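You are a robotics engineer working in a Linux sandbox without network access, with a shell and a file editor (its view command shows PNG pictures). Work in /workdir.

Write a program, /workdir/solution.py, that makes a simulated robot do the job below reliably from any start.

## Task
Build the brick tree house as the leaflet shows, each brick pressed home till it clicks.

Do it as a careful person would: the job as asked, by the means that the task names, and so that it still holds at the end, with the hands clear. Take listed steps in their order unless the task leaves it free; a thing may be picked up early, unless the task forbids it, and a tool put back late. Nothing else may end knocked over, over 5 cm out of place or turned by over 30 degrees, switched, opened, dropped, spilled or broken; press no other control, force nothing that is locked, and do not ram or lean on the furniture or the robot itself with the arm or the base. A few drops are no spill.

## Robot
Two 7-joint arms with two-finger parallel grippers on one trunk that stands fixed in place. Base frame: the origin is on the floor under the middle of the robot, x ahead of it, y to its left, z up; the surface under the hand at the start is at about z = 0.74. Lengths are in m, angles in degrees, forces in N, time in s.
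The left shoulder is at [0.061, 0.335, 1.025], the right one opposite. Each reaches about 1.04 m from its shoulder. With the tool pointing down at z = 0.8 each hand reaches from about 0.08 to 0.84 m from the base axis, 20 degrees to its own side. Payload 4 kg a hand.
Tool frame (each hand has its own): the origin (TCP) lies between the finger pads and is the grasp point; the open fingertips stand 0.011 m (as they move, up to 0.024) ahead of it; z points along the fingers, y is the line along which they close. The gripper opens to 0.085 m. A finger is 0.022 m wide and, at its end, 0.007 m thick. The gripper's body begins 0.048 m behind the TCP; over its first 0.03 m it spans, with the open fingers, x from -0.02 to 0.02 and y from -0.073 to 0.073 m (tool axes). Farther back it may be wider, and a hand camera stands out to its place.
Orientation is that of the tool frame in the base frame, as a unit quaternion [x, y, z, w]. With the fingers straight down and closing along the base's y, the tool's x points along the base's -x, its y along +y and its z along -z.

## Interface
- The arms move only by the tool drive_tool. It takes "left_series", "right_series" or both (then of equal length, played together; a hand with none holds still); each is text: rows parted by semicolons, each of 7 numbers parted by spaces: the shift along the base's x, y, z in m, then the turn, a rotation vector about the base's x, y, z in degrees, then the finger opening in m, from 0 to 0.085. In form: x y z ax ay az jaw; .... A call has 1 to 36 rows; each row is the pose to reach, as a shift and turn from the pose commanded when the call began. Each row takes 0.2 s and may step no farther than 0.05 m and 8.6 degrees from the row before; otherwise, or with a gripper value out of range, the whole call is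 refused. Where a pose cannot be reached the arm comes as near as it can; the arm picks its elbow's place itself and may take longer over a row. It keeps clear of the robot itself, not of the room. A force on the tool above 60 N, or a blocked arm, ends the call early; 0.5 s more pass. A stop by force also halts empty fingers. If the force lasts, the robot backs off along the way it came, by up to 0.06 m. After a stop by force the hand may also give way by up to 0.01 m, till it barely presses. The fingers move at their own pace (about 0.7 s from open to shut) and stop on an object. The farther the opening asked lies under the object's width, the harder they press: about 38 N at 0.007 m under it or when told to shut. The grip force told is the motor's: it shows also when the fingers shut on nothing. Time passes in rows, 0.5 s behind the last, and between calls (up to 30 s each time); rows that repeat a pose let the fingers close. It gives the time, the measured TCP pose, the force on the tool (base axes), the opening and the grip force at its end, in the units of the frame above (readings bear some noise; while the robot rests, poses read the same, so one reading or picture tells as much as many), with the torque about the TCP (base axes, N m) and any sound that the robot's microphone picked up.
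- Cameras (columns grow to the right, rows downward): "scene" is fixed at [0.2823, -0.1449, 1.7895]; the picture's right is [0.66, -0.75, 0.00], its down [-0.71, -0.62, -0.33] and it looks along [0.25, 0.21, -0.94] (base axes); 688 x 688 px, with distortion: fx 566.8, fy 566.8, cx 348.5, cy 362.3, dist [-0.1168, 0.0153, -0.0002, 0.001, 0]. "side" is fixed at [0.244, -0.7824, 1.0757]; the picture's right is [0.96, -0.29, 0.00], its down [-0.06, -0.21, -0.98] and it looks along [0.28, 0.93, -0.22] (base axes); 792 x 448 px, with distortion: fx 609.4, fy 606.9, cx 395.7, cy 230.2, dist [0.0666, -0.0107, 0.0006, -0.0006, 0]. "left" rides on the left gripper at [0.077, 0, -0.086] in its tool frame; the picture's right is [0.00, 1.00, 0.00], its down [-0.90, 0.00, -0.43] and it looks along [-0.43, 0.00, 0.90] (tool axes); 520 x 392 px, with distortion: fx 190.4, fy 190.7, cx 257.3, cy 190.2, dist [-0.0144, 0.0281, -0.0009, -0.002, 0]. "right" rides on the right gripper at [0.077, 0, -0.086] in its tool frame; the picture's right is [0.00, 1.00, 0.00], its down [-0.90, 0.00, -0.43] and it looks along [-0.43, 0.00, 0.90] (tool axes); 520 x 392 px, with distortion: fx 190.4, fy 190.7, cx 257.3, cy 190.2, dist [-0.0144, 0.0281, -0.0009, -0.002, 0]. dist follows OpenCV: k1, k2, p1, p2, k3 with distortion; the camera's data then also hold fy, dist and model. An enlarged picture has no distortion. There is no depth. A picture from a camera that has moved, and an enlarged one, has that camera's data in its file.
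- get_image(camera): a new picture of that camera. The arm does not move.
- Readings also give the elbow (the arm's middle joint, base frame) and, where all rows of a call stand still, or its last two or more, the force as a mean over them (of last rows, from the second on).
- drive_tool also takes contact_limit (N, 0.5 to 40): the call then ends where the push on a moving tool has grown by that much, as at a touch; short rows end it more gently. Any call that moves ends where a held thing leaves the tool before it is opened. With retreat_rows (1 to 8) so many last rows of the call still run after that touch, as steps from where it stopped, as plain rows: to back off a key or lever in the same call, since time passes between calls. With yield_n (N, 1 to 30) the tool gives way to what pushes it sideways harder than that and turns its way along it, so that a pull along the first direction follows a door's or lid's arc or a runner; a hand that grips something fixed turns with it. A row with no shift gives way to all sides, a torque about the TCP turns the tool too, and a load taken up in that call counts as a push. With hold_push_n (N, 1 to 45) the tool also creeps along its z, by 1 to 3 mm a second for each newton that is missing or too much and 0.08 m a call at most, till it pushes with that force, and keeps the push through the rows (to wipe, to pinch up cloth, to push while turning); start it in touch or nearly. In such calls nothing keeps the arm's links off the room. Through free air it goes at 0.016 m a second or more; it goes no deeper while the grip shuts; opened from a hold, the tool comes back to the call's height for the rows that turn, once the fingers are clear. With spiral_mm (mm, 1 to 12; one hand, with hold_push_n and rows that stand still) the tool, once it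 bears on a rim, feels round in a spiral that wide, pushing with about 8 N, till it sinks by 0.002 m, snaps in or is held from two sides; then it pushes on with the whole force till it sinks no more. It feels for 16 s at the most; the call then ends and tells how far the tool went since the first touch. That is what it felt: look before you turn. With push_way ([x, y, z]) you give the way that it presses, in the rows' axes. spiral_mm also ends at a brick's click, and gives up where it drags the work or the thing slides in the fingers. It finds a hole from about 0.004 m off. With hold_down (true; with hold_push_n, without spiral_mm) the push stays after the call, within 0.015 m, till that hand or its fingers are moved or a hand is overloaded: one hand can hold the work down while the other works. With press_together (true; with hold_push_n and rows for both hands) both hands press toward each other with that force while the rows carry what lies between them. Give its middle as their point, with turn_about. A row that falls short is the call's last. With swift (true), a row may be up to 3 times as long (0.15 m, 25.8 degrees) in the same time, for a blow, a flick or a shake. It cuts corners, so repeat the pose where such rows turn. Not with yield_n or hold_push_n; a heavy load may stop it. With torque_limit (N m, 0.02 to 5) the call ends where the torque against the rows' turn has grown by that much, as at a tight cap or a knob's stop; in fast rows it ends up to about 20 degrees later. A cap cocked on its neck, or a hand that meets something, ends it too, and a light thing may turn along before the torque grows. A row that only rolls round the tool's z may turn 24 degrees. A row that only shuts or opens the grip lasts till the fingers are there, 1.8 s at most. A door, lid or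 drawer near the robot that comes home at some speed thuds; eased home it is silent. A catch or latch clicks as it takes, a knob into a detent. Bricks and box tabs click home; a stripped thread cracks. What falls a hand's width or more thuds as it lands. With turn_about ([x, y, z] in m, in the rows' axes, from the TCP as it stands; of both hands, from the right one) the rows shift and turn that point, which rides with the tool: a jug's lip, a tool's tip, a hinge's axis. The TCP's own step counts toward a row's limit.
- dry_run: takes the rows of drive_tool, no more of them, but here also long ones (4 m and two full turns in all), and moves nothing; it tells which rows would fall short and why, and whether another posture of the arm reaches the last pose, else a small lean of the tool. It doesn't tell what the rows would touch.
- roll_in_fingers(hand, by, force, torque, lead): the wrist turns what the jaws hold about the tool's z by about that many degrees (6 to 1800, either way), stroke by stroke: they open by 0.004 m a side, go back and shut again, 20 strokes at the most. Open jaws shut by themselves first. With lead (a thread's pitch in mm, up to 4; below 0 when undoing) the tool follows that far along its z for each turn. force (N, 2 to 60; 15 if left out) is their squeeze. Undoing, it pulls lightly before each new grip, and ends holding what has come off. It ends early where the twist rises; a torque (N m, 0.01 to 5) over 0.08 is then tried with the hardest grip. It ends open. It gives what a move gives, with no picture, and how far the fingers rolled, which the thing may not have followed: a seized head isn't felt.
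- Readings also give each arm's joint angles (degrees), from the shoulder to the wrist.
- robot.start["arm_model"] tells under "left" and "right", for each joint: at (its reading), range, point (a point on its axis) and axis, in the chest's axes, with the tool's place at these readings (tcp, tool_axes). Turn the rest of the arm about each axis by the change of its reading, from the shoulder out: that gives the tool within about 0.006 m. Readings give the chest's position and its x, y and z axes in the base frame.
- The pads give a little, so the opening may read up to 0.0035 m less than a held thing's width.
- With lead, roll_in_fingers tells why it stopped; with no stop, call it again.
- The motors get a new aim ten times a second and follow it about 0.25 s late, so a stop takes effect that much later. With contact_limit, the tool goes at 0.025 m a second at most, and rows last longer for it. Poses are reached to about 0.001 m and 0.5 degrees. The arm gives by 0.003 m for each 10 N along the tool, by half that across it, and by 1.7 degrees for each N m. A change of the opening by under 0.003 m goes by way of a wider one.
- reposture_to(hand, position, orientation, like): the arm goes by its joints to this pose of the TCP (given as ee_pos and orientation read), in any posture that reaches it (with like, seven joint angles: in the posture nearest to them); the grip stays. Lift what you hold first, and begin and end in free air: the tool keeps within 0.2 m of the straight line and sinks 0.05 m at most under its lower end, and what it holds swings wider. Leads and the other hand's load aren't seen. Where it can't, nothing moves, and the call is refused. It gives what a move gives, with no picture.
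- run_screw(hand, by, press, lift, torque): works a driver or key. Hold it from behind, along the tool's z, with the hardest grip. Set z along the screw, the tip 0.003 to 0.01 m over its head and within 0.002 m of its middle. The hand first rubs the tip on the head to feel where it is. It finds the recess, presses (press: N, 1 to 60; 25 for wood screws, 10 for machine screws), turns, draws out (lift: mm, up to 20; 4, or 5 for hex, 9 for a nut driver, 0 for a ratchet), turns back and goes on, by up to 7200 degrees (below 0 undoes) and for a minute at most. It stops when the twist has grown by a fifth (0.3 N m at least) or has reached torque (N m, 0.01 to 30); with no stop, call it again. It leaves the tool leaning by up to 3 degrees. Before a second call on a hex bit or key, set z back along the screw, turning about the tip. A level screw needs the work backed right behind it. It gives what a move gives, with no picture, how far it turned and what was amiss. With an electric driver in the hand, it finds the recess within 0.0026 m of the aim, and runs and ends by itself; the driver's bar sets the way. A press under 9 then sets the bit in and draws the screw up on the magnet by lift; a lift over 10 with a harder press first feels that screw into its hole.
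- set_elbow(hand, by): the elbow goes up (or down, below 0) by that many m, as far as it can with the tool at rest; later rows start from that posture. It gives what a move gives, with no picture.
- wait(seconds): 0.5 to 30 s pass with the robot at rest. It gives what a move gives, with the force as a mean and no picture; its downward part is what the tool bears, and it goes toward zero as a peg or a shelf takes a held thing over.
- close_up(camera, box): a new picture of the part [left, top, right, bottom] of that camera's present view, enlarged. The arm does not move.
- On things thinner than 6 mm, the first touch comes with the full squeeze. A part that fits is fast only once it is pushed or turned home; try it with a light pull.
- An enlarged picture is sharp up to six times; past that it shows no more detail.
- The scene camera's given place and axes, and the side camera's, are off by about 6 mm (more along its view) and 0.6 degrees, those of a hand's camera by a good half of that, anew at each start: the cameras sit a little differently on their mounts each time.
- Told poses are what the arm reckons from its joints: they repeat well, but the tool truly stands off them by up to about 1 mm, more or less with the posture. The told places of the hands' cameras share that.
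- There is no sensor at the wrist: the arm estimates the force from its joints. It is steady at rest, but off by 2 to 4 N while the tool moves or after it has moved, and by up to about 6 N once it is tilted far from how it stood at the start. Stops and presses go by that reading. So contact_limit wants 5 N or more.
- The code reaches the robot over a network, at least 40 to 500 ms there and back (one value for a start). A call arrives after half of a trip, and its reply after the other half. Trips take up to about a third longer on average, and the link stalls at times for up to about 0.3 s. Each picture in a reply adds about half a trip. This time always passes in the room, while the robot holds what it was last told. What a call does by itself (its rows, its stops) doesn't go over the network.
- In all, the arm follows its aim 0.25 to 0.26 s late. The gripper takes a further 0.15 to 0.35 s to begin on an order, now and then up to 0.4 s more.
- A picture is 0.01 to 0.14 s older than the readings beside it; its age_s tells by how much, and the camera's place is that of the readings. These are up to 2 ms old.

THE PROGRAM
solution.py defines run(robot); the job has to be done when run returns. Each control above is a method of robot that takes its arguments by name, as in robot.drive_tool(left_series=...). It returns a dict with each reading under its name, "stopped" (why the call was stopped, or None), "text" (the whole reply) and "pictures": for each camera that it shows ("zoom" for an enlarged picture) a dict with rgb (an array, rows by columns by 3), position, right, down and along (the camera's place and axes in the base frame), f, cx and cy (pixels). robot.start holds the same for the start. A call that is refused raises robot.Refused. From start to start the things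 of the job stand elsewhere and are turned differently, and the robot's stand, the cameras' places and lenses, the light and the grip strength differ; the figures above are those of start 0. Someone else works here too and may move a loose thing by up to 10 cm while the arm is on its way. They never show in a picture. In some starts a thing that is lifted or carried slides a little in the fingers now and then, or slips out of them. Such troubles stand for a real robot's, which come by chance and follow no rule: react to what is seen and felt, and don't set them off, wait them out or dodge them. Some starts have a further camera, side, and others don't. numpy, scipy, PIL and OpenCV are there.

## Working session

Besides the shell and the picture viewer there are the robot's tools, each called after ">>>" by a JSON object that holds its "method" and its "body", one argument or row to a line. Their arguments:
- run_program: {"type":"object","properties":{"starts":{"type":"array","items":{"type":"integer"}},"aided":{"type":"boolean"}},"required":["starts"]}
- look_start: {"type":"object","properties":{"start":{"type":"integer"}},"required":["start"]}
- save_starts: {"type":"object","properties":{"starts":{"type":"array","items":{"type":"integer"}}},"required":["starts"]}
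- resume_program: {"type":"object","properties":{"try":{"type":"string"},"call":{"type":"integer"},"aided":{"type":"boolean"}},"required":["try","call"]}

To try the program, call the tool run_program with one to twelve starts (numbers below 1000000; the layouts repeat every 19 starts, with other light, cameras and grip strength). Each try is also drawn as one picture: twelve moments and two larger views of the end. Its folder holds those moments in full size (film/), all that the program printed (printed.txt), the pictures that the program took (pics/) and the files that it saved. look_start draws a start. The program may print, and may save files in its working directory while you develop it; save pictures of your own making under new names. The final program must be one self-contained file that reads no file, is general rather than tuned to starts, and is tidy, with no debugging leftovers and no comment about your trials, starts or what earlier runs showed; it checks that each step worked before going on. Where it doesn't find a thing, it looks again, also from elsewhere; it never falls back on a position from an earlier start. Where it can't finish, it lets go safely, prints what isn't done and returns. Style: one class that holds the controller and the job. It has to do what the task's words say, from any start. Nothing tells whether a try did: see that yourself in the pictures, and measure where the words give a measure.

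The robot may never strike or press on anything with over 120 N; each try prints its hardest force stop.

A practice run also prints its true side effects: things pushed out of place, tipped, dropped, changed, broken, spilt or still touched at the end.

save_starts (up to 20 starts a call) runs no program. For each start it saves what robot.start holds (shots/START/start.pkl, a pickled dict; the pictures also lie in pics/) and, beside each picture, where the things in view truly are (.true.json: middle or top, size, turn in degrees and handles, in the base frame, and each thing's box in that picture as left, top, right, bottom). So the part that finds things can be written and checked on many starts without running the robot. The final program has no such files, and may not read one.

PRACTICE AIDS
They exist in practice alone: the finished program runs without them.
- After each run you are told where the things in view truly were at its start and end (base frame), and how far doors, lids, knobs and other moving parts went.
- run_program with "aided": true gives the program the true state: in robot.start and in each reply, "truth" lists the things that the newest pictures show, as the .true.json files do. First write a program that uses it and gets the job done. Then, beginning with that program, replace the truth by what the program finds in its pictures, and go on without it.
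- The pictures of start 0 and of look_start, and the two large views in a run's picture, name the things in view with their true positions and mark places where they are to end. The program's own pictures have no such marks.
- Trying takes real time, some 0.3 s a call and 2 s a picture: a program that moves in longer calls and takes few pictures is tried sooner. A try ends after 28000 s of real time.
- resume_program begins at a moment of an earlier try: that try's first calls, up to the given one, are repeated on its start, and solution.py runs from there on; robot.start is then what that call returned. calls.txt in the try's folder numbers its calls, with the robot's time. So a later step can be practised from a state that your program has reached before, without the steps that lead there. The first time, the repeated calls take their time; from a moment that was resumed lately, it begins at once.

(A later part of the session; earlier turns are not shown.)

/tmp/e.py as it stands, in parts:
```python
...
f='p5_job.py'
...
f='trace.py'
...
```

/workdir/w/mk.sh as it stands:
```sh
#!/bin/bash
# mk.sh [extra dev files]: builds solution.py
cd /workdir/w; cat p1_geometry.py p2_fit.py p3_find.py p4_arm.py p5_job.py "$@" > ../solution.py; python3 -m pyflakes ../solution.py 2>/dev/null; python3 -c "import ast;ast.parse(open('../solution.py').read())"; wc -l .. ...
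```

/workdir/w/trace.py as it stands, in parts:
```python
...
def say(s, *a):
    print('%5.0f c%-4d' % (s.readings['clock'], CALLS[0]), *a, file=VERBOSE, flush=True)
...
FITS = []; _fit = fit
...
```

>>> {"method": "run_program", "body": {
  "starts": [390953,854474,55016,490837,167582,19164,595408,448783,426677,647329,433619,423696]
}}

```text
start 390953: the program ran to its end; ended at 885 s after 633 calls; force stops 0; side effects: none; picture: runs/041_start390953/film.png
truly, at the start (base frame, m): green base plate middle [0.458, 0.05, 0.753], turned 80.0 degrees; brown two-by-two brick middle [0.74, 0.469, 0.763], turned 111.0 degrees; brown two-by-two brick middle [0.681, 0.293, 0.763], turned -106.0 degrees; brown two-by-two brick middle [0.463, -0.092, 0.752], turned 73.0 degrees; brown two-by-two brick middle [0.714, 0.091, 0.763], turned -60.0 degrees; orange two-by-eight building plate middle [0.785, -0.201, 0.756], turned 28.0 degrees; red two-by-four brick middle [0.719, 0.201, 0.763], turned 71.0 degrees; brown two-by-two brick middle [0.789, 0.179, 0.763], turned 78.0 degrees; yellow two-by-two brick middle [0.577, 0.243, 0.763], turned -80.0 degrees; red two-by-two brick middle [0.562, 0.044, 0.763], turned 90.0 degrees; brown two-by-two brick middle [0.487, 0.333, 0.763], turned -4.0 degrees; blue two-by-two sloped brick middle [0.803, 0.501, 0.763], turned -120.0 degrees; blue two-by-two sloped brick middle [0.628, -0.269, 0.763], turned 117.0 degrees; green two-by-six brick middle [0.645, 0.524, 0.763], turned -8.0 degrees; light green two-by-four brick middle [0.596, -0.02, 0.763], turned -87.0 degrees; green two-by-two brick middle [0.598, 0.13, 0.763], turned 62.0 degrees
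truly, at the end (base frame, m): green base plate middle [0.55, 0.025, 0.756], turned 77.0 degrees; brown two-by-two brick middle [0.539, -0.022, 0.788], turned -13.0 degrees; brown two-by-two brick middle [0.561, 0.071, 0.769], turned -103.0 degrees; brown two-by-two brick middle [0.561, 0.071, 0.788], turned 77.0 degrees; brown two-by-two brick middle [0.561, 0.071, 0.814], turned -103.0 degrees; orange two-by-eight building plate middle [0.55, 0.025, 0.801], turned -103.0 degrees; red two-by-four brick middle [0.543, -0.007, 0.814], turned 77.0 degrees; brown two-by-two brick middle [0.561, 0.071, 0.833], turned -13.0 degrees; yellow two-by-two brick middle [0.539, -0.022, 0.833], turned 167.0 degrees; red two-by-two brick middle [0.546, 0.009, 0.833], turned 77.0 degrees; brown two-by-two brick middle [0.539, -0.022, 0.769], turned -103.0 degrees; blue two-by-two sloped brick middle [0.546, 0.009, 0.852], turned 77.0 degrees; blue two-by-two sloped brick middle [0.539, -0.022, 0.853], turned -103.0 degrees; green two-by-six brick middle [0.561, 0.071, 0.852], turned -103.0 degrees; light green two-by-four brick middle [0.561, 0.071, 0.872], turned -103.0 degrees; green two-by-two brick middle [0.561, 0.071, 0.891], turned -13.0 degrees
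Trying again: the held brown 2x2 can't be made out.
Trying again: the held brown 2x2 can't be made out.
Trying again: the held brown 2x2 can't be made out.
Trying again: the held brown 2x2 can't be made out.
Trying again: the orange 2x8 is not between the fingers.
Trying again: the held green 2x6 can't be made out.
The tree house is built, and every part has clicked home.

start 854474: the program ran to its end; ended at 640 s after 478 calls; force stops 0; side effects: none; picture: runs/041_start854474/film.png
truly, at the start (base frame, m): green base plate middle [0.551, 0.22, 0.756], turned 121.0 degrees; brown two-by-two brick middle [0.476, 0.461, 0.76], turned 132.0 degrees; brown two-by-two brick middle [0.662, 0.5, 0.763], turned 63.0 degrees; brown two-by-two brick middle [0.49, -0.069, 0.763], turned 50.0 degrees; brown two-by-two brick middle [0.563, 0.409, 0.763], turned 126.0 degrees; orange two-by-eight building plate middle [0.718, -0.032, 0.756], turned -102.0 degrees; red two-by-four brick middle [0.613, 0.059, 0.763], turned -36.0 degrees; brown two-by-two brick middle [0.652, 0.619, 0.763], turned -20.0 degrees; yellow two-by-two brick middle [0.501, 0.542, 0.763], turned 151.0 degrees; red two-by-two brick middle [0.604, -0.188, 0.763], turned -5.0 degrees; brown two-by-two brick middle [0.739, 0.485, 0.763], turned -5.0 degrees; blue two-by-two sloped brick middle [0.716, 0.632, 0.763], turned -108.0 degrees; blue two-by-two sloped brick middle [0.796, 0.102, 0.763], turned -120.0 degrees; green two-by-six brick middle [0.672, 0.411, 0.763], turned -30.0 degrees; light green two-by-four brick middle [0.626, -0.106, 0.763], turned -64.0 degrees; green two-by-two brick middle [0.746, 0.286, 0.763], turned 93.0 degrees
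truly, at the end (base frame, m): green base plate middle [0.552, 0.214, 0.756], turned 122.0 degrees; brown two-by-two brick middle [0.527, 0.255, 0.833], turned 32.0 degrees; brown two-by-two brick middle [0.578, 0.174, 0.788], turned -58.0 degrees; brown two-by-two brick middle [0.578, 0.174, 0.769], turned 32.0 degrees; brown two-by-two brick middle [0.527, 0.255, 0.769], turned 32.0 degrees; orange two-by-eight building plate middle [0.552, 0.214, 0.801], turned -58.0 degrees; red two-by-four brick middle [0.569, 0.187, 0.814], turned -58.0 degrees; brown two-by-two brick middle [0.527, 0.255, 0.814], turned -148.0 degrees; yellow two-by-two brick middle [0.578, 0.174, 0.833], turned 32.0 degrees; red two-by-two brick middle [0.561, 0.201, 0.833], turned -58.0 degrees; brown two-by-two brick middle [0.527, 0.255, 0.788], turned -58.0 degrees; blue two-by-two sloped brick middle [0.578, 0.174, 0.852], turned -58.0 degrees; blue two-by-two sloped brick middle [0.561, 0.201, 0.852], turned 122.0 degrees; green two-by-six brick middle [0.527, 0.255, 0.852], turned -58.0 degrees; light green two-by-four brick middle [0.527, 0.255, 0.872], turned -58.0 degrees; green two-by-two brick middle [0.527, 0.255, 0.891], turned 32.0 degrees
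The tree house is built, and every part has clicked home.

start 55016: the program ran to its end; ended at 705 s after 499 calls; force stops 0; side effects: none; picture: runs/041_start55016/film.png
truly, at the start (base frame, m): green base plate middle [0.723, 0.095, 0.756], turned 162.0 degrees; brown two-by-two brick middle [0.509, 0.059, 0.763], turned -15.0 degrees; brown two-by-two brick middle [0.55, 0.437, 0.763], turned -167.0 degrees; brown two-by-two brick middle [0.614, -0.037, 0.763], turned -175.0 degrees; brown two-by-two brick middle [0.569, 0.299, 0.763], turned 72.0 degrees; orange two-by-eight building plate middle [0.801, -0.14, 0.756], turned -134.0 degrees; red two-by-four brick middle [0.473, 0.206, 0.76], turned 33.0 degrees; brown two-by-two brick middle [0.702, 0.293, 0.763], turned 89.0 degrees; yellow two-by-two brick middle [0.58, 0.077, 0.763], turned -15.0 degrees; red two-by-two brick middle [0.634, -0.144, 0.763], turned 175.0 degrees; brown two-by-two brick middle [0.61, 0.453, 0.763], turned -51.0 degrees; blue two-by-two sloped brick middle [0.561, 0.188, 0.763], turned -21.0 degrees; blue two-by-two sloped brick middle [0.581, -0.229, 0.763], turned 61.0 degrees; green two-by-six brick middle [0.779, 0.479, 0.763], turned -1.0 degrees; light green two-by-four brick middle [0.494, -0.068, 0.763], turned 13.0 degrees; green two-by-two brick middle [0.51, -0.169, 0.763], turned 101.0 degrees
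truly, at the end (base frame, m): green base plate middle [0.623, 0.12, 0.756], turned 161.0 degrees; brown two-by-two brick middle [0.577, 0.136, 0.814], turned 70.0 degrees; brown two-by-two brick middle [0.577, 0.136, 0.769], turned 161.0 degrees; brown two-by-two brick middle [0.577, 0.136, 0.788], turned -109.0 degrees; brown two-by-two brick middle [0.668, 0.104, 0.788], turned 71.0 degrees; orange two-by-eight building plate middle [0.623, 0.12, 0.801], turned 161.0 degrees; red two-by-four brick middle [0.653, 0.109, 0.814], turned 161.0 degrees; brown two-by-two brick middle [0.668, 0.104, 0.769], turned 71.0 degrees; yellow two-by-two brick middle [0.668, 0.104, 0.833], turned -20.0 degrees; red two-by-two brick middle [0.638, 0.114, 0.833], turned 160.0 degrees; brown two-by-two brick middle [0.577, 0.136, 0.833], turned -20.0 degrees; blue two-by-two sloped brick middle [0.668, 0.104, 0.852], turned -20.0 degrees; blue two-by-two sloped brick middle [0.637, 0.114, 0.853], turned 161.0 degrees; green two-by-six brick middle [0.577, 0.136, 0.852], turned -20.0 degrees; light green two-by-four brick middle [0.578, 0.136, 0.872], turned -20.0 degrees; green two-by-two brick middle [0.578, 0.135, 0.891], turned 160.0 degrees
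The tree house is built, and every part has clicked home.

start 490837: the program ran to its end; ended at 747 s after 489 calls; force stops 0; side effects: none; picture: runs/041_start490837/film.png
truly, at the start (base frame, m): green base plate middle [0.536, 0.155, 0.756], turned -123.0 degrees; brown two-by-two brick middle [0.502, 0.518, 0.763], turned -9.0 degrees; brown two-by-two brick middle [0.494, 0.427, 0.763], turned 119.0 degrees; brown two-by-two brick middle [0.813, -0.068, 0.763], turned -150.0 degrees; brown two-by-two brick middle [0.691, 0.348, 0.763], turned -23.0 degrees; orange two-by-eight building plate middle [0.634, -0.275, 0.756], turned -165.0 degrees; red two-by-four brick middle [0.604, -0.113, 0.763], turned 160.0 degrees; brown two-by-two brick middle [0.522, 0.366, 0.763], turned 124.0 degrees; yellow two-by-two brick middle [0.649, 0.499, 0.763], turned -19.0 degrees; red two-by-two brick middle [0.578, -0.202, 0.763], turned -63.0 degrees; brown two-by-two brick middle [0.707, 0.235, 0.763], turned 112.0 degrees; blue two-by-two sloped brick middle [0.791, 0.31, 0.763], turned -74.0 degrees; blue two-by-two sloped brick middle [0.461, -0.064, 0.752], turned 117.0 degrees; green two-by-six brick middle [0.819, 0.179, 0.763], turned -105.0 degrees; light green two-by-four brick middle [0.791, -0.154, 0.763], turned -169.0 degrees; green two-by-two brick middle [0.738, 0.099, 0.763], turned -165.0 degrees
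truly, at the end (base frame, m): green base plate middle [0.588, 0.16, 0.756], turned -130.0 degrees; brown two-by-two brick middle [0.619, 0.196, 0.769], turned 50.0 degrees; brown two-by-two brick middle [0.619, 0.196, 0.788], turned 140.0 degrees; brown two-by-two brick middle [0.619, 0.197, 0.833], turned -130.0 degrees; brown two-by-two brick middle [0.557, 0.123, 0.769], turned 50.0 degrees; orange two-by-eight building plate middle [0.588, 0.16, 0.801], turned -130.0 degrees; red two-by-four brick middle [0.568, 0.135, 0.814], turned -130.0 degrees; brown two-by-two brick middle [0.557, 0.123, 0.788], turned -130.0 degrees; yellow two-by-two brick middle [0.558, 0.123, 0.833], turned 50.0 degrees; red two-by-two brick middle [0.578, 0.147, 0.833], turned -40.0 degrees; brown two-by-two brick middle [0.619, 0.197, 0.814], turned 140.0 degrees; blue two-by-two sloped brick middle [0.578, 0.147, 0.852], turned 50.0 degrees; blue two-by-two sloped brick middle [0.558, 0.123, 0.852], turned -130.0 degrees; green two-by-six brick middle [0.619, 0.197, 0.852], turned -130.0 degrees; light green two-by-four brick middle [0.619, 0.197, 0.871], turned -130.0 degrees; green two-by-two brick middle [0.619, 0.197, 0.891], turned -130.0 degrees
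Trying again: the orange 2x8 is not between the fingers.
In doubt: the brown 2x2 clicked but is not seen flush.
Trying again: the blue slope is not between the fingers.
The tree house is built, and every part has clicked home.

start 167582: the program ran to its end; ended at 781 s after 471 calls; force stops 0; side effects: none; picture: runs/041_start167582/film.png
truly, at the start (base frame, m): green base plate middle [0.493, 0.126, 0.756], turned 6.0 degrees; brown two-by-two brick middle [0.469, 0.231, 0.757], turned -7.0 degrees; brown two-by-two brick middle [0.705, 0.366, 0.763], turned -33.0 degrees; brown two-by-two brick middle [0.753, -0.092, 0.763], turned -100.0 degrees; brown two-by-two brick middle [0.566, 0.58, 0.763], turned -100.0 degrees; orange two-by-eight building plate middle [0.708, -0.253, 0.756], turned 116.0 degrees; red two-by-four brick middle [0.621, -0.211, 0.763], turned 106.0 degrees; brown two-by-two brick middle [0.647, 0.567, 0.763], turned 156.0 degrees; yellow two-by-two brick middle [0.465, 0.383, 0.752], turned 105.0 degrees; red two-by-two brick middle [0.465, 0.027, 0.757], turned -171.0 degrees; brown two-by-two brick middle [0.534, 0.355, 0.763], turned -81.0 degrees; blue two-by-two sloped brick middle [0.743, 0.511, 0.763], turned -102.0 degrees; blue two-by-two sloped brick middle [0.792, 0.184, 0.763], turned 139.0 degrees; green two-by-six brick middle [0.565, 0.246, 0.763], turned 166.0 degrees; light green two-by-four brick middle [0.83, 0.074, 0.763], turned 112.0 degrees; green two-by-two brick middle [0.699, 0.259, 0.763], turned 97.0 degrees
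truly, at the end (base frame, m): green base plate middle [0.588, 0.134, 0.756], turned 6.0 degrees; brown two-by-two brick middle [0.636, 0.139, 0.833], turned -174.0 degrees; brown two-by-two brick middle [0.54, 0.129, 0.769], turned -174.0 degrees; brown two-by-two brick middle [0.635, 0.139, 0.814], turned -84.0 degrees; brown two-by-two brick middle [0.635, 0.139, 0.788], turned -174.0 degrees; orange two-by-eight building plate middle [0.588, 0.134, 0.801], turned -174.0 degrees; red two-by-four brick middle [0.556, 0.131, 0.814], turned 6.0 degrees; brown two-by-two brick middle [0.54, 0.129, 0.788], turned 96.0 degrees; yellow two-by-two brick middle [0.54, 0.129, 0.833], turned 96.0 degrees; red two-by-two brick middle [0.572, 0.132, 0.833], turned 6.0 degrees; brown two-by-two brick middle [0.635, 0.139, 0.769], turned -84.0 degrees; blue two-by-two sloped brick middle [0.54, 0.129, 0.852], turned -174.0 degrees; blue two-by-two sloped brick middle [0.572, 0.132, 0.852], turned 5.0 degrees; green two-by-six brick middle [0.636, 0.139, 0.852], turned -174.0 degrees; light green two-by-four brick middle [0.636, 0.139, 0.872], turned -174.0 degrees; green two-by-two brick middle [0.636, 0.139, 0.891], turned 96.0 degrees
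The tree house is built, and every part has clicked home.

start 19164: the program ran to its end; ended at 837 s after 541 calls; force stops 0; side effects: none; picture: runs/041_start19164/film.png
truly, at the start (base frame, m): green base plate middle [0.843, 0.024, 0.755], turned -137.0 degrees; brown two-by-two brick middle [0.469, 0.312, 0.758], turned -126.0 degrees; brown two-by-two brick middle [0.664, 0.574, 0.763], turned -114.0 degrees; brown two-by-two brick middle [0.704, 0.063, 0.763], turned 126.0 degrees; brown two-by-two brick middle [0.761, 0.222, 0.763], turned 26.0 degrees; orange two-by-eight building plate middle [0.718, -0.155, 0.756], turned -154.0 degrees; red two-by-four brick middle [0.497, 0.171, 0.763], turned -147.0 degrees; brown two-by-two brick middle [0.632, 0.16, 0.763], turned 89.0 degrees; yellow two-by-two brick middle [0.533, 0.534, 0.763], turned 83.0 degrees; red two-by-two brick middle [0.611, -0.235, 0.763], turned -107.0 degrees; brown two-by-two brick middle [0.492, 0.448, 0.763], turned 81.0 degrees; blue two-by-two sloped brick middle [0.588, 0.228, 0.763], turned 155.0 degrees; blue two-by-two sloped brick middle [0.595, -0.162, 0.763], turned 83.0 degrees; green two-by-six brick middle [0.797, 0.574, 0.763], turned -98.0 degrees; light green two-by-four brick middle [0.61, 0.099, 0.763], turned 85.0 degrees; green two-by-two brick middle [0.487, -0.152, 0.763], turned 114.0 degrees
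truly, at the end (base frame, m): green base plate middle [0.626, 0.03, 0.756], turned -131.0 degrees; brown two-by-two brick middle [0.658, 0.066, 0.833], turned -131.0 degrees; brown two-by-two brick middle [0.658, 0.066, 0.788], turned -131.0 degrees; brown two-by-two brick middle [0.658, 0.066, 0.769], turned -131.0 degrees; brown two-by-two brick middle [0.658, 0.066, 0.814], turned 49.0 degrees; orange two-by-eight building plate middle [0.626, 0.03, 0.801], turned -131.0 degrees; red two-by-four brick middle [0.605, 0.006, 0.814], turned -131.0 degrees; brown two-by-two brick middle [0.594, -0.006, 0.788], turned 49.0 degrees; yellow two-by-two brick middle [0.594, -0.006, 0.833], turned -41.0 degrees; red two-by-two brick middle [0.616, 0.018, 0.833], turned -131.0 degrees; brown two-by-two brick middle [0.594, -0.006, 0.769], turned -41.0 degrees; blue two-by-two sloped brick middle [0.594, -0.006, 0.852], turned -131.0 degrees; blue two-by-two sloped brick middle [0.616, 0.018, 0.853], turned 49.0 degrees; green two-by-six brick middle [0.658, 0.066, 0.852], turned 49.0 degrees; light green two-by-four brick middle [0.658, 0.066, 0.872], turned 49.0 degrees; green two-by-two brick middle [0.658, 0.066, 0.891], turned -131.0 degrees
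Trying again: the orange 2x8 is not between the fingers.
In doubt: the green 2x2 clicked but is not seen flush.
The tree house is built, and every part has clicked home.

start 595408: the program ran to its end; ended at 665 s after 493 calls; force stops 0; side effects: none; picture: runs/041_start595408/film.png
truly, at the start (base frame, m): green base plate middle [0.724, 0.251, 0.756], turned 8.0 degrees; brown two-by-two brick middle [0.454, 0.305, 0.757], turned -124.0 degrees; brown two-by-two brick middle [0.557, 0.648, 0.763], turned 5.0 degrees; brown two-by-two brick middle [0.784, 0.057, 0.763], turned 83.0 degrees; brown two-by-two brick middle [0.651, 0.56, 0.763], turned 177.0 degrees; orange two-by-eight building plate middle [0.626, 0.101, 0.756], turned 86.0 degrees; red two-by-four brick middle [0.507, 0.004, 0.763], turned 132.0 degrees; brown two-by-two brick middle [0.559, 0.223, 0.763], turned 122.0 degrees; yellow two-by-two brick middle [0.717, 0.454, 0.763], turned 77.0 degrees; red two-by-two brick middle [0.487, 0.133, 0.763], turned 35.0 degrees; brown two-by-two brick middle [0.546, 0.307, 0.763], turned 46.0 degrees; blue two-by-two sloped brick middle [0.57, 0.467, 0.763], turned -159.0 degrees; blue two-by-two sloped brick middle [0.554, -0.089, 0.763], turned -64.0 degrees; green two-by-six brick middle [0.513, 0.398, 0.763], turned 101.0 degrees; light green two-by-four brick middle [0.627, -0.157, 0.763], turned -10.0 degrees; green two-by-two brick middle [0.783, -0.077, 0.763], turned 27.0 degrees
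truly, at the end (base frame, m): green base plate middle [0.635, 0.227, 0.756], turned 8.0 degrees; brown two-by-two brick middle [0.682, 0.234, 0.833], turned -82.0 degrees; brown two-by-two brick middle [0.682, 0.234, 0.769], turned 8.0 degrees; brown two-by-two brick middle [0.682, 0.234, 0.814], turned 98.0 degrees; brown two-by-two brick middle [0.587, 0.22, 0.769], turned -172.0 degrees; orange two-by-eight building plate middle [0.635, 0.227, 0.801], turned -172.0 degrees; red two-by-four brick middle [0.603, 0.222, 0.814], turned -172.0 degrees; brown two-by-two brick middle [0.587, 0.22, 0.788], turned -172.0 degrees; yellow two-by-two brick middle [0.587, 0.22, 0.833], turned 98.0 degrees; red two-by-two brick middle [0.619, 0.225, 0.833], turned 98.0 degrees; brown two-by-two brick middle [0.682, 0.234, 0.788], turned 99.0 degrees; blue two-by-two sloped brick middle [0.587, 0.22, 0.852], turned -172.0 degrees; blue two-by-two sloped brick middle [0.619, 0.225, 0.853], turned 8.0 degrees; green two-by-six brick middle [0.682, 0.234, 0.852], turned -171.0 degrees; light green two-by-four brick middle [0.682, 0.234, 0.872], turned 9.0 degrees; green two-by-two brick middle [0.682, 0.234, 0.891], turned 98.0 degrees
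The tree house is built, and every part has clicked home.

start 448783: the program ran to its end; ended at 694 s after 495 calls; force stops 0; side effects: none; picture: runs/041_start448783/film.png
truly, at the start (base frame, m): green base plate middle [0.656, 0.232, 0.756], turned -76.0 degrees; brown two-by-two brick middle [0.461, 0.556, 0.756], turned -55.0 degrees; brown two-by-two brick middle [0.467, 0.471, 0.758], turned -118.0 degrees; brown two-by-two brick middle [0.661, -0.153, 0.763], turned 44.0 degrees; brown two-by-two brick middle [0.559, 0.397, 0.763], turned 133.0 degrees; orange two-by-eight building plate middle [0.743, 0.052, 0.756], turned -130.0 degrees; red two-by-four brick middle [0.792, 0.19, 0.763], turned -134.0 degrees; brown two-by-two brick middle [0.734, 0.401, 0.763], turned -48.0 degrees; yellow two-by-two brick middle [0.635, 0.52, 0.763], turned -61.0 degrees; red two-by-two brick middle [0.466, -0.057, 0.757], turned 92.0 degrees; brown two-by-two brick middle [0.812, 0.368, 0.763], turned -33.0 degrees; blue two-by-two sloped brick middle [0.768, 0.472, 0.763], turned 2.0 degrees; blue two-by-two sloped brick middle [0.637, -0.079, 0.763], turned 25.0 degrees; green two-by-six brick middle [0.49, 0.167, 0.763], turned -19.0 degrees; light green two-by-four brick middle [0.521, -0.05, 0.763], turned 90.0 degrees; green two-by-two brick middle [0.569, -0.167, 0.763], turned -135.0 degrees
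truly, at the end (base frame, m): green base plate middle [0.656, 0.225, 0.756], turned -76.0 degrees; brown two-by-two brick middle [0.644, 0.272, 0.833], turned 14.0 degrees; brown two-by-two brick middle [0.644, 0.272, 0.788], turned -166.0 degrees; brown two-by-two brick middle [0.644, 0.272, 0.814], turned 14.0 degrees; brown two-by-two brick middle [0.667, 0.178, 0.769], turned 104.0 degrees; orange two-by-eight building plate middle [0.656, 0.225, 0.801], turned -76.0 degrees; red two-by-four brick middle [0.663, 0.194, 0.814], turned 104.0 degrees; brown two-by-two brick middle [0.644, 0.272, 0.769], turned -166.0 degrees; yellow two-by-two brick middle [0.667, 0.178, 0.833], turned -166.0 degrees; red two-by-two brick middle [0.66, 0.209, 0.833], turned 14.0 degrees; brown two-by-two brick middle [0.667, 0.178, 0.788], turned -76.0 degrees; blue two-by-two sloped brick middle [0.667, 0.178, 0.852], turned -76.0 degrees; blue two-by-two sloped brick middle [0.66, 0.21, 0.852], turned 104.0 degrees; green two-by-six brick middle [0.645, 0.272, 0.852], turned -76.0 degrees; light green two-by-four brick middle [0.645, 0.272, 0.872], turned 104.0 degrees; green two-by-two brick middle [0.645, 0.272, 0.891], turned -167.0 degrees
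The tree house is built, and every part has clicked home.

start 426677: the program ran to its end; ended at 705 s after 495 calls; force stops 0; side effects: none; picture: runs/041_start426677/film.png
truly, at the start (base frame, m): green base plate middle [0.616, 0.091, 0.756], turned 91.0 degrees; brown two-by-two brick middle [0.478, 0.363, 0.763], turned -149.0 degrees; brown two-by-two brick middle [0.55, 0.508, 0.763], turned 167.0 degrees; brown two-by-two brick middle [0.522, -0.025, 0.763], turned -175.0 degrees; brown two-by-two brick middle [0.632, 0.431, 0.763], turned 67.0 degrees; orange two-by-eight building plate middle [0.787, -0.293, 0.756], turned -39.0 degrees; red two-by-four brick middle [0.61, -0.098, 0.763], turned 86.0 degrees; brown two-by-two brick middle [0.707, 0.183, 0.763], turned -35.0 degrees; yellow two-by-two brick middle [0.505, 0.207, 0.763], turned -141.0 degrees; red two-by-two brick middle [0.755, -0.103, 0.763], turned -65.0 degrees; brown two-by-two brick middle [0.464, 0.279, 0.758], turned -175.0 degrees; blue two-by-two sloped brick middle [0.791, 0.472, 0.763], turned 33.0 degrees; blue two-by-two sloped brick middle [0.469, -0.03, 0.757], turned 3.0 degrees; green two-by-six brick middle [0.57, 0.277, 0.763], turned -5.0 degrees; light green two-by-four brick middle [0.634, -0.228, 0.763], turned -63.0 degrees; green two-by-two brick middle [0.741, 0.08, 0.763], turned -62.0 degrees
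truly, at the end (base frame, m): green base plate middle [0.614, 0.093, 0.756], turned 90.0 degrees; brown two-by-two brick middle [0.614, 0.141, 0.769], turned -180.0 degrees; brown two-by-two brick middle [0.614, 0.141, 0.788], turned 0.0 degrees; brown two-by-two brick middle [0.614, 0.045, 0.788], turned 90.0 degrees; brown two-by-two brick middle [0.615, 0.045, 0.769], turned 0.0 degrees; orange two-by-eight building plate middle [0.614, 0.093, 0.801], turned -90.0 degrees; red two-by-four brick middle [0.614, 0.061, 0.814], turned 90.0 degrees; brown two-by-two brick middle [0.614, 0.141, 0.814], turned -90.0 degrees; yellow two-by-two brick middle [0.614, 0.045, 0.833], turned -180.0 degrees; red two-by-two brick middle [0.614, 0.077, 0.833], turned 0.0 degrees; brown two-by-two brick middle [0.614, 0.141, 0.833], turned 90.0 degrees; blue two-by-two sloped brick middle [0.614, 0.045, 0.852], turned -90.0 degrees; blue two-by-two sloped brick middle [0.614, 0.077, 0.852], turned 90.0 degrees; green two-by-six brick middle [0.614, 0.141, 0.852], turned -90.0 degrees; light green two-by-four brick middle [0.614, 0.141, 0.872], turned 90.0 degrees; green two-by-two brick middle [0.614, 0.141, 0.891], turned -90.0 degrees
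Trying again: the orange 2x8 is not between the fingers.
The tree house is built, and every part has clicked home.

start 647329: the program ran to its end; ended at 716 s after 493 calls; force stops 0; side effects: none; picture: runs/041_start647329/film.png
truly, at the start (base frame, m): green base plate middle [0.707, 0.233, 0.756], turned 6.0 degrees; brown two-by-two brick middle [0.499, 0.383, 0.763], turned -157.0 degrees; brown two-by-two brick middle [0.487, 0.183, 0.763], turned -40.0 degrees; brown two-by-two brick middle [0.524, -0.186, 0.763], turned 43.0 degrees; brown two-by-two brick middle [0.68, 0.338, 0.763], turned 154.0 degrees; orange two-by-eight building plate middle [0.624, -0.259, 0.756], turned -166.0 degrees; red two-by-four brick middle [0.476, 0.005, 0.763], turned 51.0 degrees; brown two-by-two brick middle [0.741, 0.562, 0.763], turned -177.0 degrees; yellow two-by-two brick middle [0.545, 0.442, 0.763], turned -95.0 degrees; red two-by-two brick middle [0.74, 0.13, 0.763], turned 15.0 degrees; brown two-by-two brick middle [0.669, 0.541, 0.763], turned 48.0 degrees; blue two-by-two sloped brick middle [0.641, 0.399, 0.763], turned 0.0 degrees; blue two-by-two sloped brick middle [0.458, 0.101, 0.757], turned 88.0 degrees; green two-by-six brick middle [0.533, 0.301, 0.763], turned 55.0 degrees; light green two-by-four brick middle [0.586, 0.089, 0.763], turned -92.0 degrees; green two-by-two brick middle [0.779, -0.13, 0.763], turned 130.0 degrees
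truly, at the end (base frame, m): green base plate middle [0.652, 0.234, 0.756], turned 5.0 degrees; brown two-by-two brick middle [0.604, 0.23, 0.788], turned -175.0 degrees; brown two-by-two brick middle [0.604, 0.23, 0.769], turned 5.0 degrees; brown two-by-two brick middle [0.7, 0.238, 0.814], turned 95.0 degrees; brown two-by-two brick middle [0.7, 0.238, 0.788], turned -175.0 degrees; orange two-by-eight building plate middle [0.652, 0.234, 0.801], turned -175.0 degrees; red two-by-four brick middle [0.62, 0.232, 0.814], turned -175.0 degrees; brown two-by-two brick middle [0.7, 0.238, 0.833], turned 95.0 degrees; yellow two-by-two brick middle [0.604, 0.23, 0.833], turned -85.0 degrees; red two-by-two brick middle [0.636, 0.233, 0.833], turned 5.0 degrees; brown two-by-two brick middle [0.7, 0.239, 0.769], turned 5.0 degrees; blue two-by-two sloped brick middle [0.605, 0.23, 0.852], turned -175.0 degrees; blue two-by-two sloped brick middle [0.636, 0.233, 0.852], turned 5.0 degrees; green two-by-six brick middle [0.7, 0.238, 0.852], turned 5.0 degrees; light green two-by-four brick middle [0.7, 0.238, 0.872], turned 5.0 degrees; green two-by-two brick middle [0.7, 0.238, 0.891], turned -175.0 degrees
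The tree house is built, and every part has clicked home.

start 433619: the program ran to its end; ended at 746 s after 503 calls; force stops 0; side effects: none; picture: runs/041_start433619/film.png
truly, at the start (base frame, m): green base plate middle [0.54, 0.252, 0.756], turned 4.0 degrees; brown two-by-two brick middle [0.733, 0.566, 0.763], turned -52.0 degrees; brown two-by-two brick middle [0.748, 0.258, 0.763], turned -56.0 degrees; brown two-by-two brick middle [0.704, -0.243, 0.763], turned -16.0 degrees; brown two-by-two brick middle [0.829, 0.206, 0.763], turned 75.0 degrees; orange two-by-eight building plate middle [0.617, -0.264, 0.756], turned -97.0 degrees; red two-by-four brick middle [0.477, -0.036, 0.761], turned -50.0 degrees; brown two-by-two brick middle [0.461, 0.115, 0.752], turned 5.0 degrees; yellow two-by-two brick middle [0.713, 0.353, 0.763], turned -13.0 degrees; red two-by-two brick middle [0.765, -0.064, 0.763], turned 96.0 degrees; brown two-by-two brick middle [0.566, 0.54, 0.763], turned -101.0 degrees; blue two-by-two sloped brick middle [0.493, 0.369, 0.763], turned -120.0 degrees; blue two-by-two sloped brick middle [0.684, -0.16, 0.763], turned 161.0 degrees; green two-by-six brick middle [0.734, 0.088, 0.763], turned -34.0 degrees; light green two-by-four brick middle [0.542, 0.098, 0.763], turned 126.0 degrees; green two-by-two brick middle [0.617, 0.027, 0.763], turned -28.0 degrees
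truly, at the end (base frame, m): green base plate middle [0.582, 0.249, 0.756], turned 4.0 degrees; brown two-by-two brick middle [0.63, 0.253, 0.788], turned -86.0 degrees; brown two-by-two brick middle [0.63, 0.253, 0.769], turned 4.0 degrees; brown two-by-two brick middle [0.629, 0.252, 0.833], turned 94.0 degrees; brown two-by-two brick middle [0.63, 0.253, 0.814], turned 94.0 degrees; orange two-by-eight building plate middle [0.582, 0.249, 0.801], turned 4.0 degrees; red two-by-four brick middle [0.55, 0.247, 0.814], turned 4.0 degrees; brown two-by-two brick middle [0.534, 0.245, 0.788], turned 4.0 degrees; yellow two-by-two brick middle [0.534, 0.245, 0.833], turned 4.0 degrees; red two-by-two brick middle [0.566, 0.248, 0.833], turned -176.0 degrees; brown two-by-two brick middle [0.534, 0.245, 0.769], turned 94.0 degrees; blue two-by-two sloped brick middle [0.534, 0.245, 0.852], turned -175.0 degrees; blue two-by-two sloped brick middle [0.566, 0.248, 0.852], turned 4.0 degrees; green two-by-six brick middle [0.629, 0.252, 0.852], turned 4.0 degrees; light green two-by-four brick middle [0.629, 0.252, 0.872], turned -176.0 degrees; green two-by-two brick middle [0.629, 0.252, 0.891], turned 4.0 degrees
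The tree house is built, and every part has clicked home.

start 423696: the program ran to its end; ended at 822 s after 527 calls; force stops 0; side effects: none; picture: runs/041_start423696/film.png
truly, at the start (base frame, m): green base plate middle [0.525, 0.094, 0.756], turned 133.0 degrees; brown two-by-two brick middle [0.808, -0.02, 0.763], turned 122.0 degrees; brown two-by-two brick middle [0.657, 0.471, 0.763], turned -161.0 degrees; brown two-by-two brick middle [0.754, -0.102, 0.763], turned 166.0 degrees; brown two-by-two brick middle [0.722, 0.207, 0.763], turned 58.0 degrees; orange two-by-eight building plate middle [0.55, -0.338, 0.756], turned 13.0 degrees; red two-by-four brick middle [0.815, -0.118, 0.763], turned 68.0 degrees; brown two-by-two brick middle [0.747, 0.104, 0.763], turned 174.0 degrees; yellow two-by-two brick middle [0.465, 0.369, 0.757], turned -166.0 degrees; red two-by-two brick middle [0.717, -0.042, 0.763], turned 146.0 degrees; brown two-by-two brick middle [0.521, 0.261, 0.763], turned 168.0 degrees; blue two-by-two sloped brick middle [0.645, 0.349, 0.763], turned -155.0 degrees; blue two-by-two sloped brick middle [0.709, -0.157, 0.763], turned -28.0 degrees; green two-by-six brick middle [0.783, 0.404, 0.763], turned -103.0 degrees; light green two-by-four brick middle [0.733, -0.357, 0.763], turned -65.0 degrees; green two-by-two brick middle [0.496, -0.124, 0.763], turned 40.0 degrees
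truly, at the end (base frame, m): green base plate middle [0.582, 0.029, 0.756], turned 133.0 degrees; brown two-by-two brick middle [0.549, 0.064, 0.833], turned -47.0 degrees; brown two-by-two brick middle [0.615, -0.006, 0.788], turned -137.0 degrees; brown two-by-two brick middle [0.549, 0.064, 0.814], turned -47.0 degrees; brown two-by-two brick middle [0.615, -0.006, 0.769], turned 43.0 degrees; orange two-by-eight building plate middle [0.582, 0.029, 0.801], turned 133.0 degrees; red two-by-four brick middle [0.604, 0.006, 0.814], turned -47.0 degrees; brown two-by-two brick middle [0.549, 0.064, 0.788], turned 133.0 degrees; yellow two-by-two brick middle [0.615, -0.006, 0.833], turned 43.0 degrees; red two-by-two brick middle [0.593, 0.017, 0.833], turned 133.0 degrees; brown two-by-two brick middle [0.549, 0.064, 0.769], turned 133.0 degrees; blue two-by-two sloped brick middle [0.593, 0.017, 0.852], turned 133.0 degrees; blue two-by-two sloped brick middle [0.615, -0.006, 0.853], turned -47.0 degrees; green two-by-six brick middle [0.549, 0.064, 0.852], turned 133.0 degrees; light green two-by-four brick middle [0.549, 0.064, 0.872], turned 133.0 degrees; green two-by-two brick middle [0.549, 0.064, 0.891], turned 43.0 degrees
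Trying again: the yellow 2x2 is not between the fingers.
The tree house is built, and every part has clicked home.
```

```bash
cd /workdir/runs/041_start390953; ls pics | wc -l; ls pics | head -70 | tr '\n' ' '; echo; awk '{print $1":"$2":"$4}' calls.txt | sed -n 60,260p | grep -v drive_tool | grep -v dry_run | tr '\n' ' '; cat pics/$(ls pics | grep json | sed -n 30p)
```

```text
228
000_left.json 000_left.png 000_right.json 000_right.png 000_scene.json 000_scene.png 000_side.json 000_side.png 011_zoom.json 011_zoom.png 015_zoom.json 015_zoom.png 018_zoom.json 018_zoom.png 021_zoom.json 021_zoom.png 027_zoom.json 027_zoom.png 031_zoom.json 031_zoom.png 034_zoom.json 034_zoom.png 037_zoom.json 037_zoom.png 041_zoom.json 041_zoom.png 045_zoom.json 045_zoom.png 048_zoom.json 048_zoom.png 053_zoom.json 053_zoom.png 057_zoom.json 057_zoom.png 060_zoom.json 060_zoom.png 069_zoom.json 069_zoom.png 073_zoom.json 073_zoom.png 076_zoom.json 076_zoom.png 082_zoom.json 082_zoom.png 086_zoom.json 086_zoom.png 090_zoom.json 090_zoom.png 106_zoom.json 106_zoom.png 121_zoom.json 121_zoom.png 144_zoom.json 144_zoom.png 147_zoom.json 147_zoom.png 156_zoom.json 156_zoom.png 159_zoom.json 159_zoom.png 165_zoom.json 165_zoom.png 175_zoom.json 175_zoom.png 183_zoom.json 183_zoom.png 189_zoom.json 189_zoom.png 198_zoom.json 198_zoom.png 
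61:107.4:close_up 64:111.2:close_up 69:117.3:close_up 72:125.1:close_up 75:134.7:close_up 88:157.4:close_up 101:177.1:close_up 121:207.3:close_up 124:215.2:close_up 132:225.3:close_up 135:229.7:close_up 140:234.5:close_up 149:249.4:close_up 157:256.9:close_up 162:264.4:close_up 170:275.2:close_up 179:285.4:close_up 182:289.9:close_up 185:294.5:close_up 188:299.1:close_up 196:309.3:close_up 199:313.6:close_up 204:318.6:close_up 208:326.4:close_up 212:334.1:close_up 221:350.3:close_up 232:361.1:close_up 237:370.4:close_up 245:381.7:close_up 248:386.1:close_up 253:390.7:close_up 256:395.3:close_up {"position": [0.5233, -0.0995, 0.8766], "right": [-0.9699, 0.2438, 0.0051], "down": [0.2201, 0.8667, 0.4476], "along": [0.1047, 0.4353, -0.8942], "f": 469.1, "cx": 258.7, "cy": 164.6, "age_s": 0.021}
```

View /workdir/runs/041_start390953/film.png

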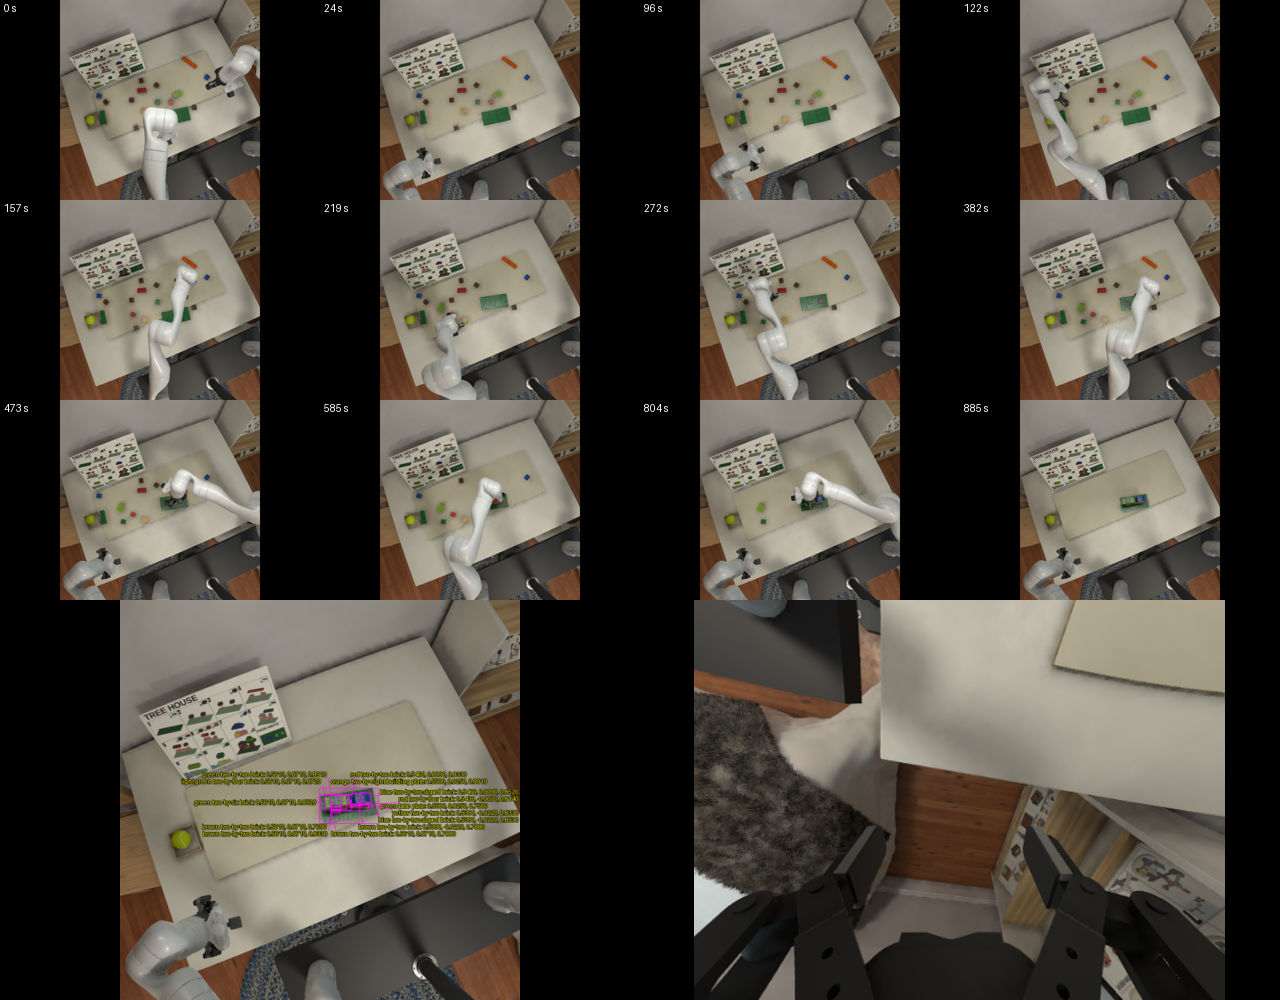

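```bash
cd /workdir/w; cat > e_diag.py <<'E'

MAX_TROUBLES = 8
_fh = B.fit_held
def fit_held(s, view):
    try: return _fh(s, view)
    except RuntimeError:
        say(s, '   !! held scores', ['%.2f' % f.score for f in FITS[-6:]]); raise
B.fit_held = fit_held
E
./mk.sh trace.py e_diag.py; sed -n 60,190p p2_fit.py
```

```text
1985 ../solution.py
    miss = ((to_stud - nearest[..., None] * rays[:, None, :2]) ** 2).sum(2).min(1)
    return (span[1] > span[0]) & (miss < (STUD_RADIUS - 0.0003) ** 2)


def seen_edges(view, parts, frame, blockers=(), body_only=False):
    """The edge points of a group of parts that the camera sees, in the group's frame."""
    eye = apply(inverse(frame), view.camera[:3, 3])
    found = []
    for kind, place in parts:
        solid, local_eye = shape(kind), apply(inverse(place), eye)
        rays = unit(local_eye - solid.points)
        first, second = ((rays * normals).sum(1) for normals in solid.faces)
        keep = np.where(solid.concave, np.minimum(first, second) > 0.15, np.maximum(first, second) > 0.03)
        keep &= solid.on_body | (not body_only)
        rim = keep & solid.on_body if len(solid.studs) > 16 else keep.copy()
        keep[rim] = ~behind_studs(local_eye, solid.points[rim], solid)
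        found.append(np.c_[apply(place, solid.points[keep]), solid.tangents[keep] @ place[:3, :3].T,
                           solid.on_body[keep]])
    found = np.concatenate(found)
    found = found[in_picture(view, project(view, apply(frame, found[:, :3])))]
    solids = [(shape(kind).planes, frame @ place, 0.0003) for kind, place in parts]
    for planes, place, shrink in solids + list(blockers) + view.blockers:
        back = inverse(place)
        found = found[~behind_solid(apply(back, view.camera[:3, 3]), apply(back @ frame, found[:, :3]), planes, shrink)]
    return SimpleNamespace(points=found[:, :3], tangents=found[:, 3:6], on_body=found[:, 6] > 0)


def edge_pixels(view, edges, frame):
    """Where edge points fall in the picture, and the edges' normals there."""
    pixels = project(view, apply(frame, edges.points))
    along = unit(project(view, apply(frame, edges.points + 1e-4 * edges.tangents)) - pixels)
    return pixels, along[:, ::-1] * (1, -1)


def edge_profiles(view, pixels, normals, reach, step):
    """The strength of colour change across each edge point, at offsets up to reach."""
    if step not in view.blurred:
        view.blurred[step] = cv2.GaussianBlur(view.rgb + 8, (0, 0), 0.75 * step)
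    count = int(np.ceil(reach / step)) + 2
    offsets = np.arange(-count, count + 1) * step
    grid = (pixels[:, None] + normals[:, None] * offsets[None, :, None]).astype(np.float32)
    sideways = (normals[:, None, ::-1] * (step, -step)).astype(np.float32)
    values = sum(cv2.remap(view.blurred[step], grid + k * sideways, None, cv2.INTER_LINEAR,
                           borderMode=cv2.BORDER_REPLICATE) for k in (-1, 0, 1)) / 3
    values *= 8 / np.sqrt(values.mean(1, keepdims=True))
    return offsets[1:-1], np.linalg.norm(values[:, 2:] - values[:, :-2], axis=2)


def edge_matches(view, pixels, normals, spread):
    """For each edge point the offset of the likeliest edge in the picture, and that edge's weight."""
    step = max(1, int(spread / 2))
    offsets, strength = edge_profiles(view, pixels, normals, 2.5 * spread, step)
    before, here, after = strength[:, :-2], strength[:, 1:-1], strength[:, 2:]
    exact = offsets[1:-1] + step * 0.5 * (after - before) / np.maximum(2 * here - before - after, 1e-6)
    weight = ((here >= before) & (here > after)) * here ** 2 / (here ** 2 + 100)
    best = (weight * np.sqrt(here) * np.exp(-0.5 * (exact / spread).clip(-9, 9) ** 2)).argmax(1)
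    rows = np.arange(len(pixels))
    return np.where(weight[rows, best] > 0, exact[rows, best], 0), weight[rows, best]


def best_shift(view, edges, frame, reach):
    """Slide a pose across the line of sight, by up to reach, to where its edges lie on the picture's.

    Gives how strong the picture's edges are there, and the pose.
    """
    scale = pixels_per_metre(view, frame[:3, 3])
    step = max(1, round(0.0006 * scale))
    if step not in view.slopes:
        image = cv2.GaussianBlur(16 * np.sqrt(view.rgb + 8), (0, 0), 0.9 * step)
        view.slopes[step] = [cv2.Sobel(image, cv2.CV_32F, *order, scale=step / 4) for order in ((1, 0), (0, 1))]
    pixels, normals = edge_pixels(view, edges, frame)
    pick = slice(None, None, max(1, len(pixels) // 500))
    pixels, normals, weight = pixels[pick], normals[pick], np.where(edges.on_body[pick], 1, 0.5)
    span = np.arange(-round(reach * scale / step), round(reach * scale / step) + 1) * step
    shifts = np.array(list(product(span, span)))
    grid = (pixels[:, None] + shifts[None]).astype(np.float32)
    change = sum(cv2.remap(slope, grid, None, cv2.INTER_NEAREST) * normals[:, k, None, None]
                 for k, slope in enumerate(view.slopes[step]))
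    strength = np.linalg.norm(change, axis=2)
    values = np.average(strength / (strength + 25), 0, weight)
    return values.max(), shifted(frame, view.camera[:3, :2] @ shifts[values.argmax()] / scale)


def fit(view, parts, frame, slack, spreads, blockers=(), search=0.0):
    """Move a group of parts from a first pose till its edges lie on those of the picture.

    slack tells how far the first pose may be off along (m) and about (degrees) its own axes;
    spreads are the shrinking distances (m) within which an edge is looked for. The result's score
    is the share of edges found, rim that of the bodies' edges; its support also grows with their number.
    """
    first, stiffness = frame, np.diag(1 / np.r_[slack[:3], np.radians(slack[3:])] ** 2)
    result = SimpleNamespace(pose=frame, score=0.0, rim=0.0, support=0.0)
    edges = seen_edges(view, parts, frame, blockers)
    if len(edges.points) < 20:
        return result
    if search:
        frame = best_shift(view, edges, frame, search)[1]
    scale = pixels_per_metre(view, apply(frame, edges.points.mean(0)))
    for index, spread in enumerate(spreads):
        if index == len(spreads) // 2 or index == len(spreads) - 1:
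            edges = seen_edges(view, parts, frame, blockers)
            if len(edges.points) < 20:
                return result
        share = np.where(edges.on_body, 1, 0.4 if spread < 0.0012 else 0.1)
        spread = max(spread * scale, 0.7)
        pixels, normals = edge_pixels(view, edges, frame)
        offsets, weight = edge_matches(view, pixels, normals, spread)
        weight = weight * share
        to_camera = inverse(view.camera) @ frame
        local = apply(to_camera, edges.points)
        pull = np.c_[normals, -(normals * local[:, :2]).sum(1) / local[:, 2]] * view.f / local[:, 2:]
        pull = pull @ to_camera[:3, :3]
        jacobian = np.c_[pull, np.cross(edges.points, pull)]
        so_far = inverse(first) @ frame
        so_far, move = np.r_[so_far[:3, 3], np.radians(turn_of(so_far))], np.zeros(6)
        for _ in range(4):
            robust = weight / (1 + ((offsets - jacobian @ move) / (0.6 * spread)) ** 2) / (1.5 * spread) ** 2
            move = np.linalg.solve((jacobian.T * robust) @ jacobian + stiffness,
                                   jacobian.T @ (robust * offsets) - stiffness @ so_far)
        frame = frame @ pose(move[:3], np.degrees(move[3:]))
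    tolerance = max(0.0003 * scale, 0.6)
    offsets, weight = edge_matches(view, *edge_pixels(view, edges, frame), tolerance)
    merit = weight * np.exp(-0.5 * (offsets / tolerance) ** 2)
    on_body = max(edges.on_body.sum(), 1)
    score = np.average(merit, weights=np.where(edges.on_body, 1,
                                               min(0.4, 0.5 * on_body / max(len(merit) - on_body, 1))))
    rim = merit[edges.on_body].sum() / on_body
    return SimpleNamespace(pose=frame, score=float(score), rim=float(rim), support=float((score - 0.35) * on_body))
```

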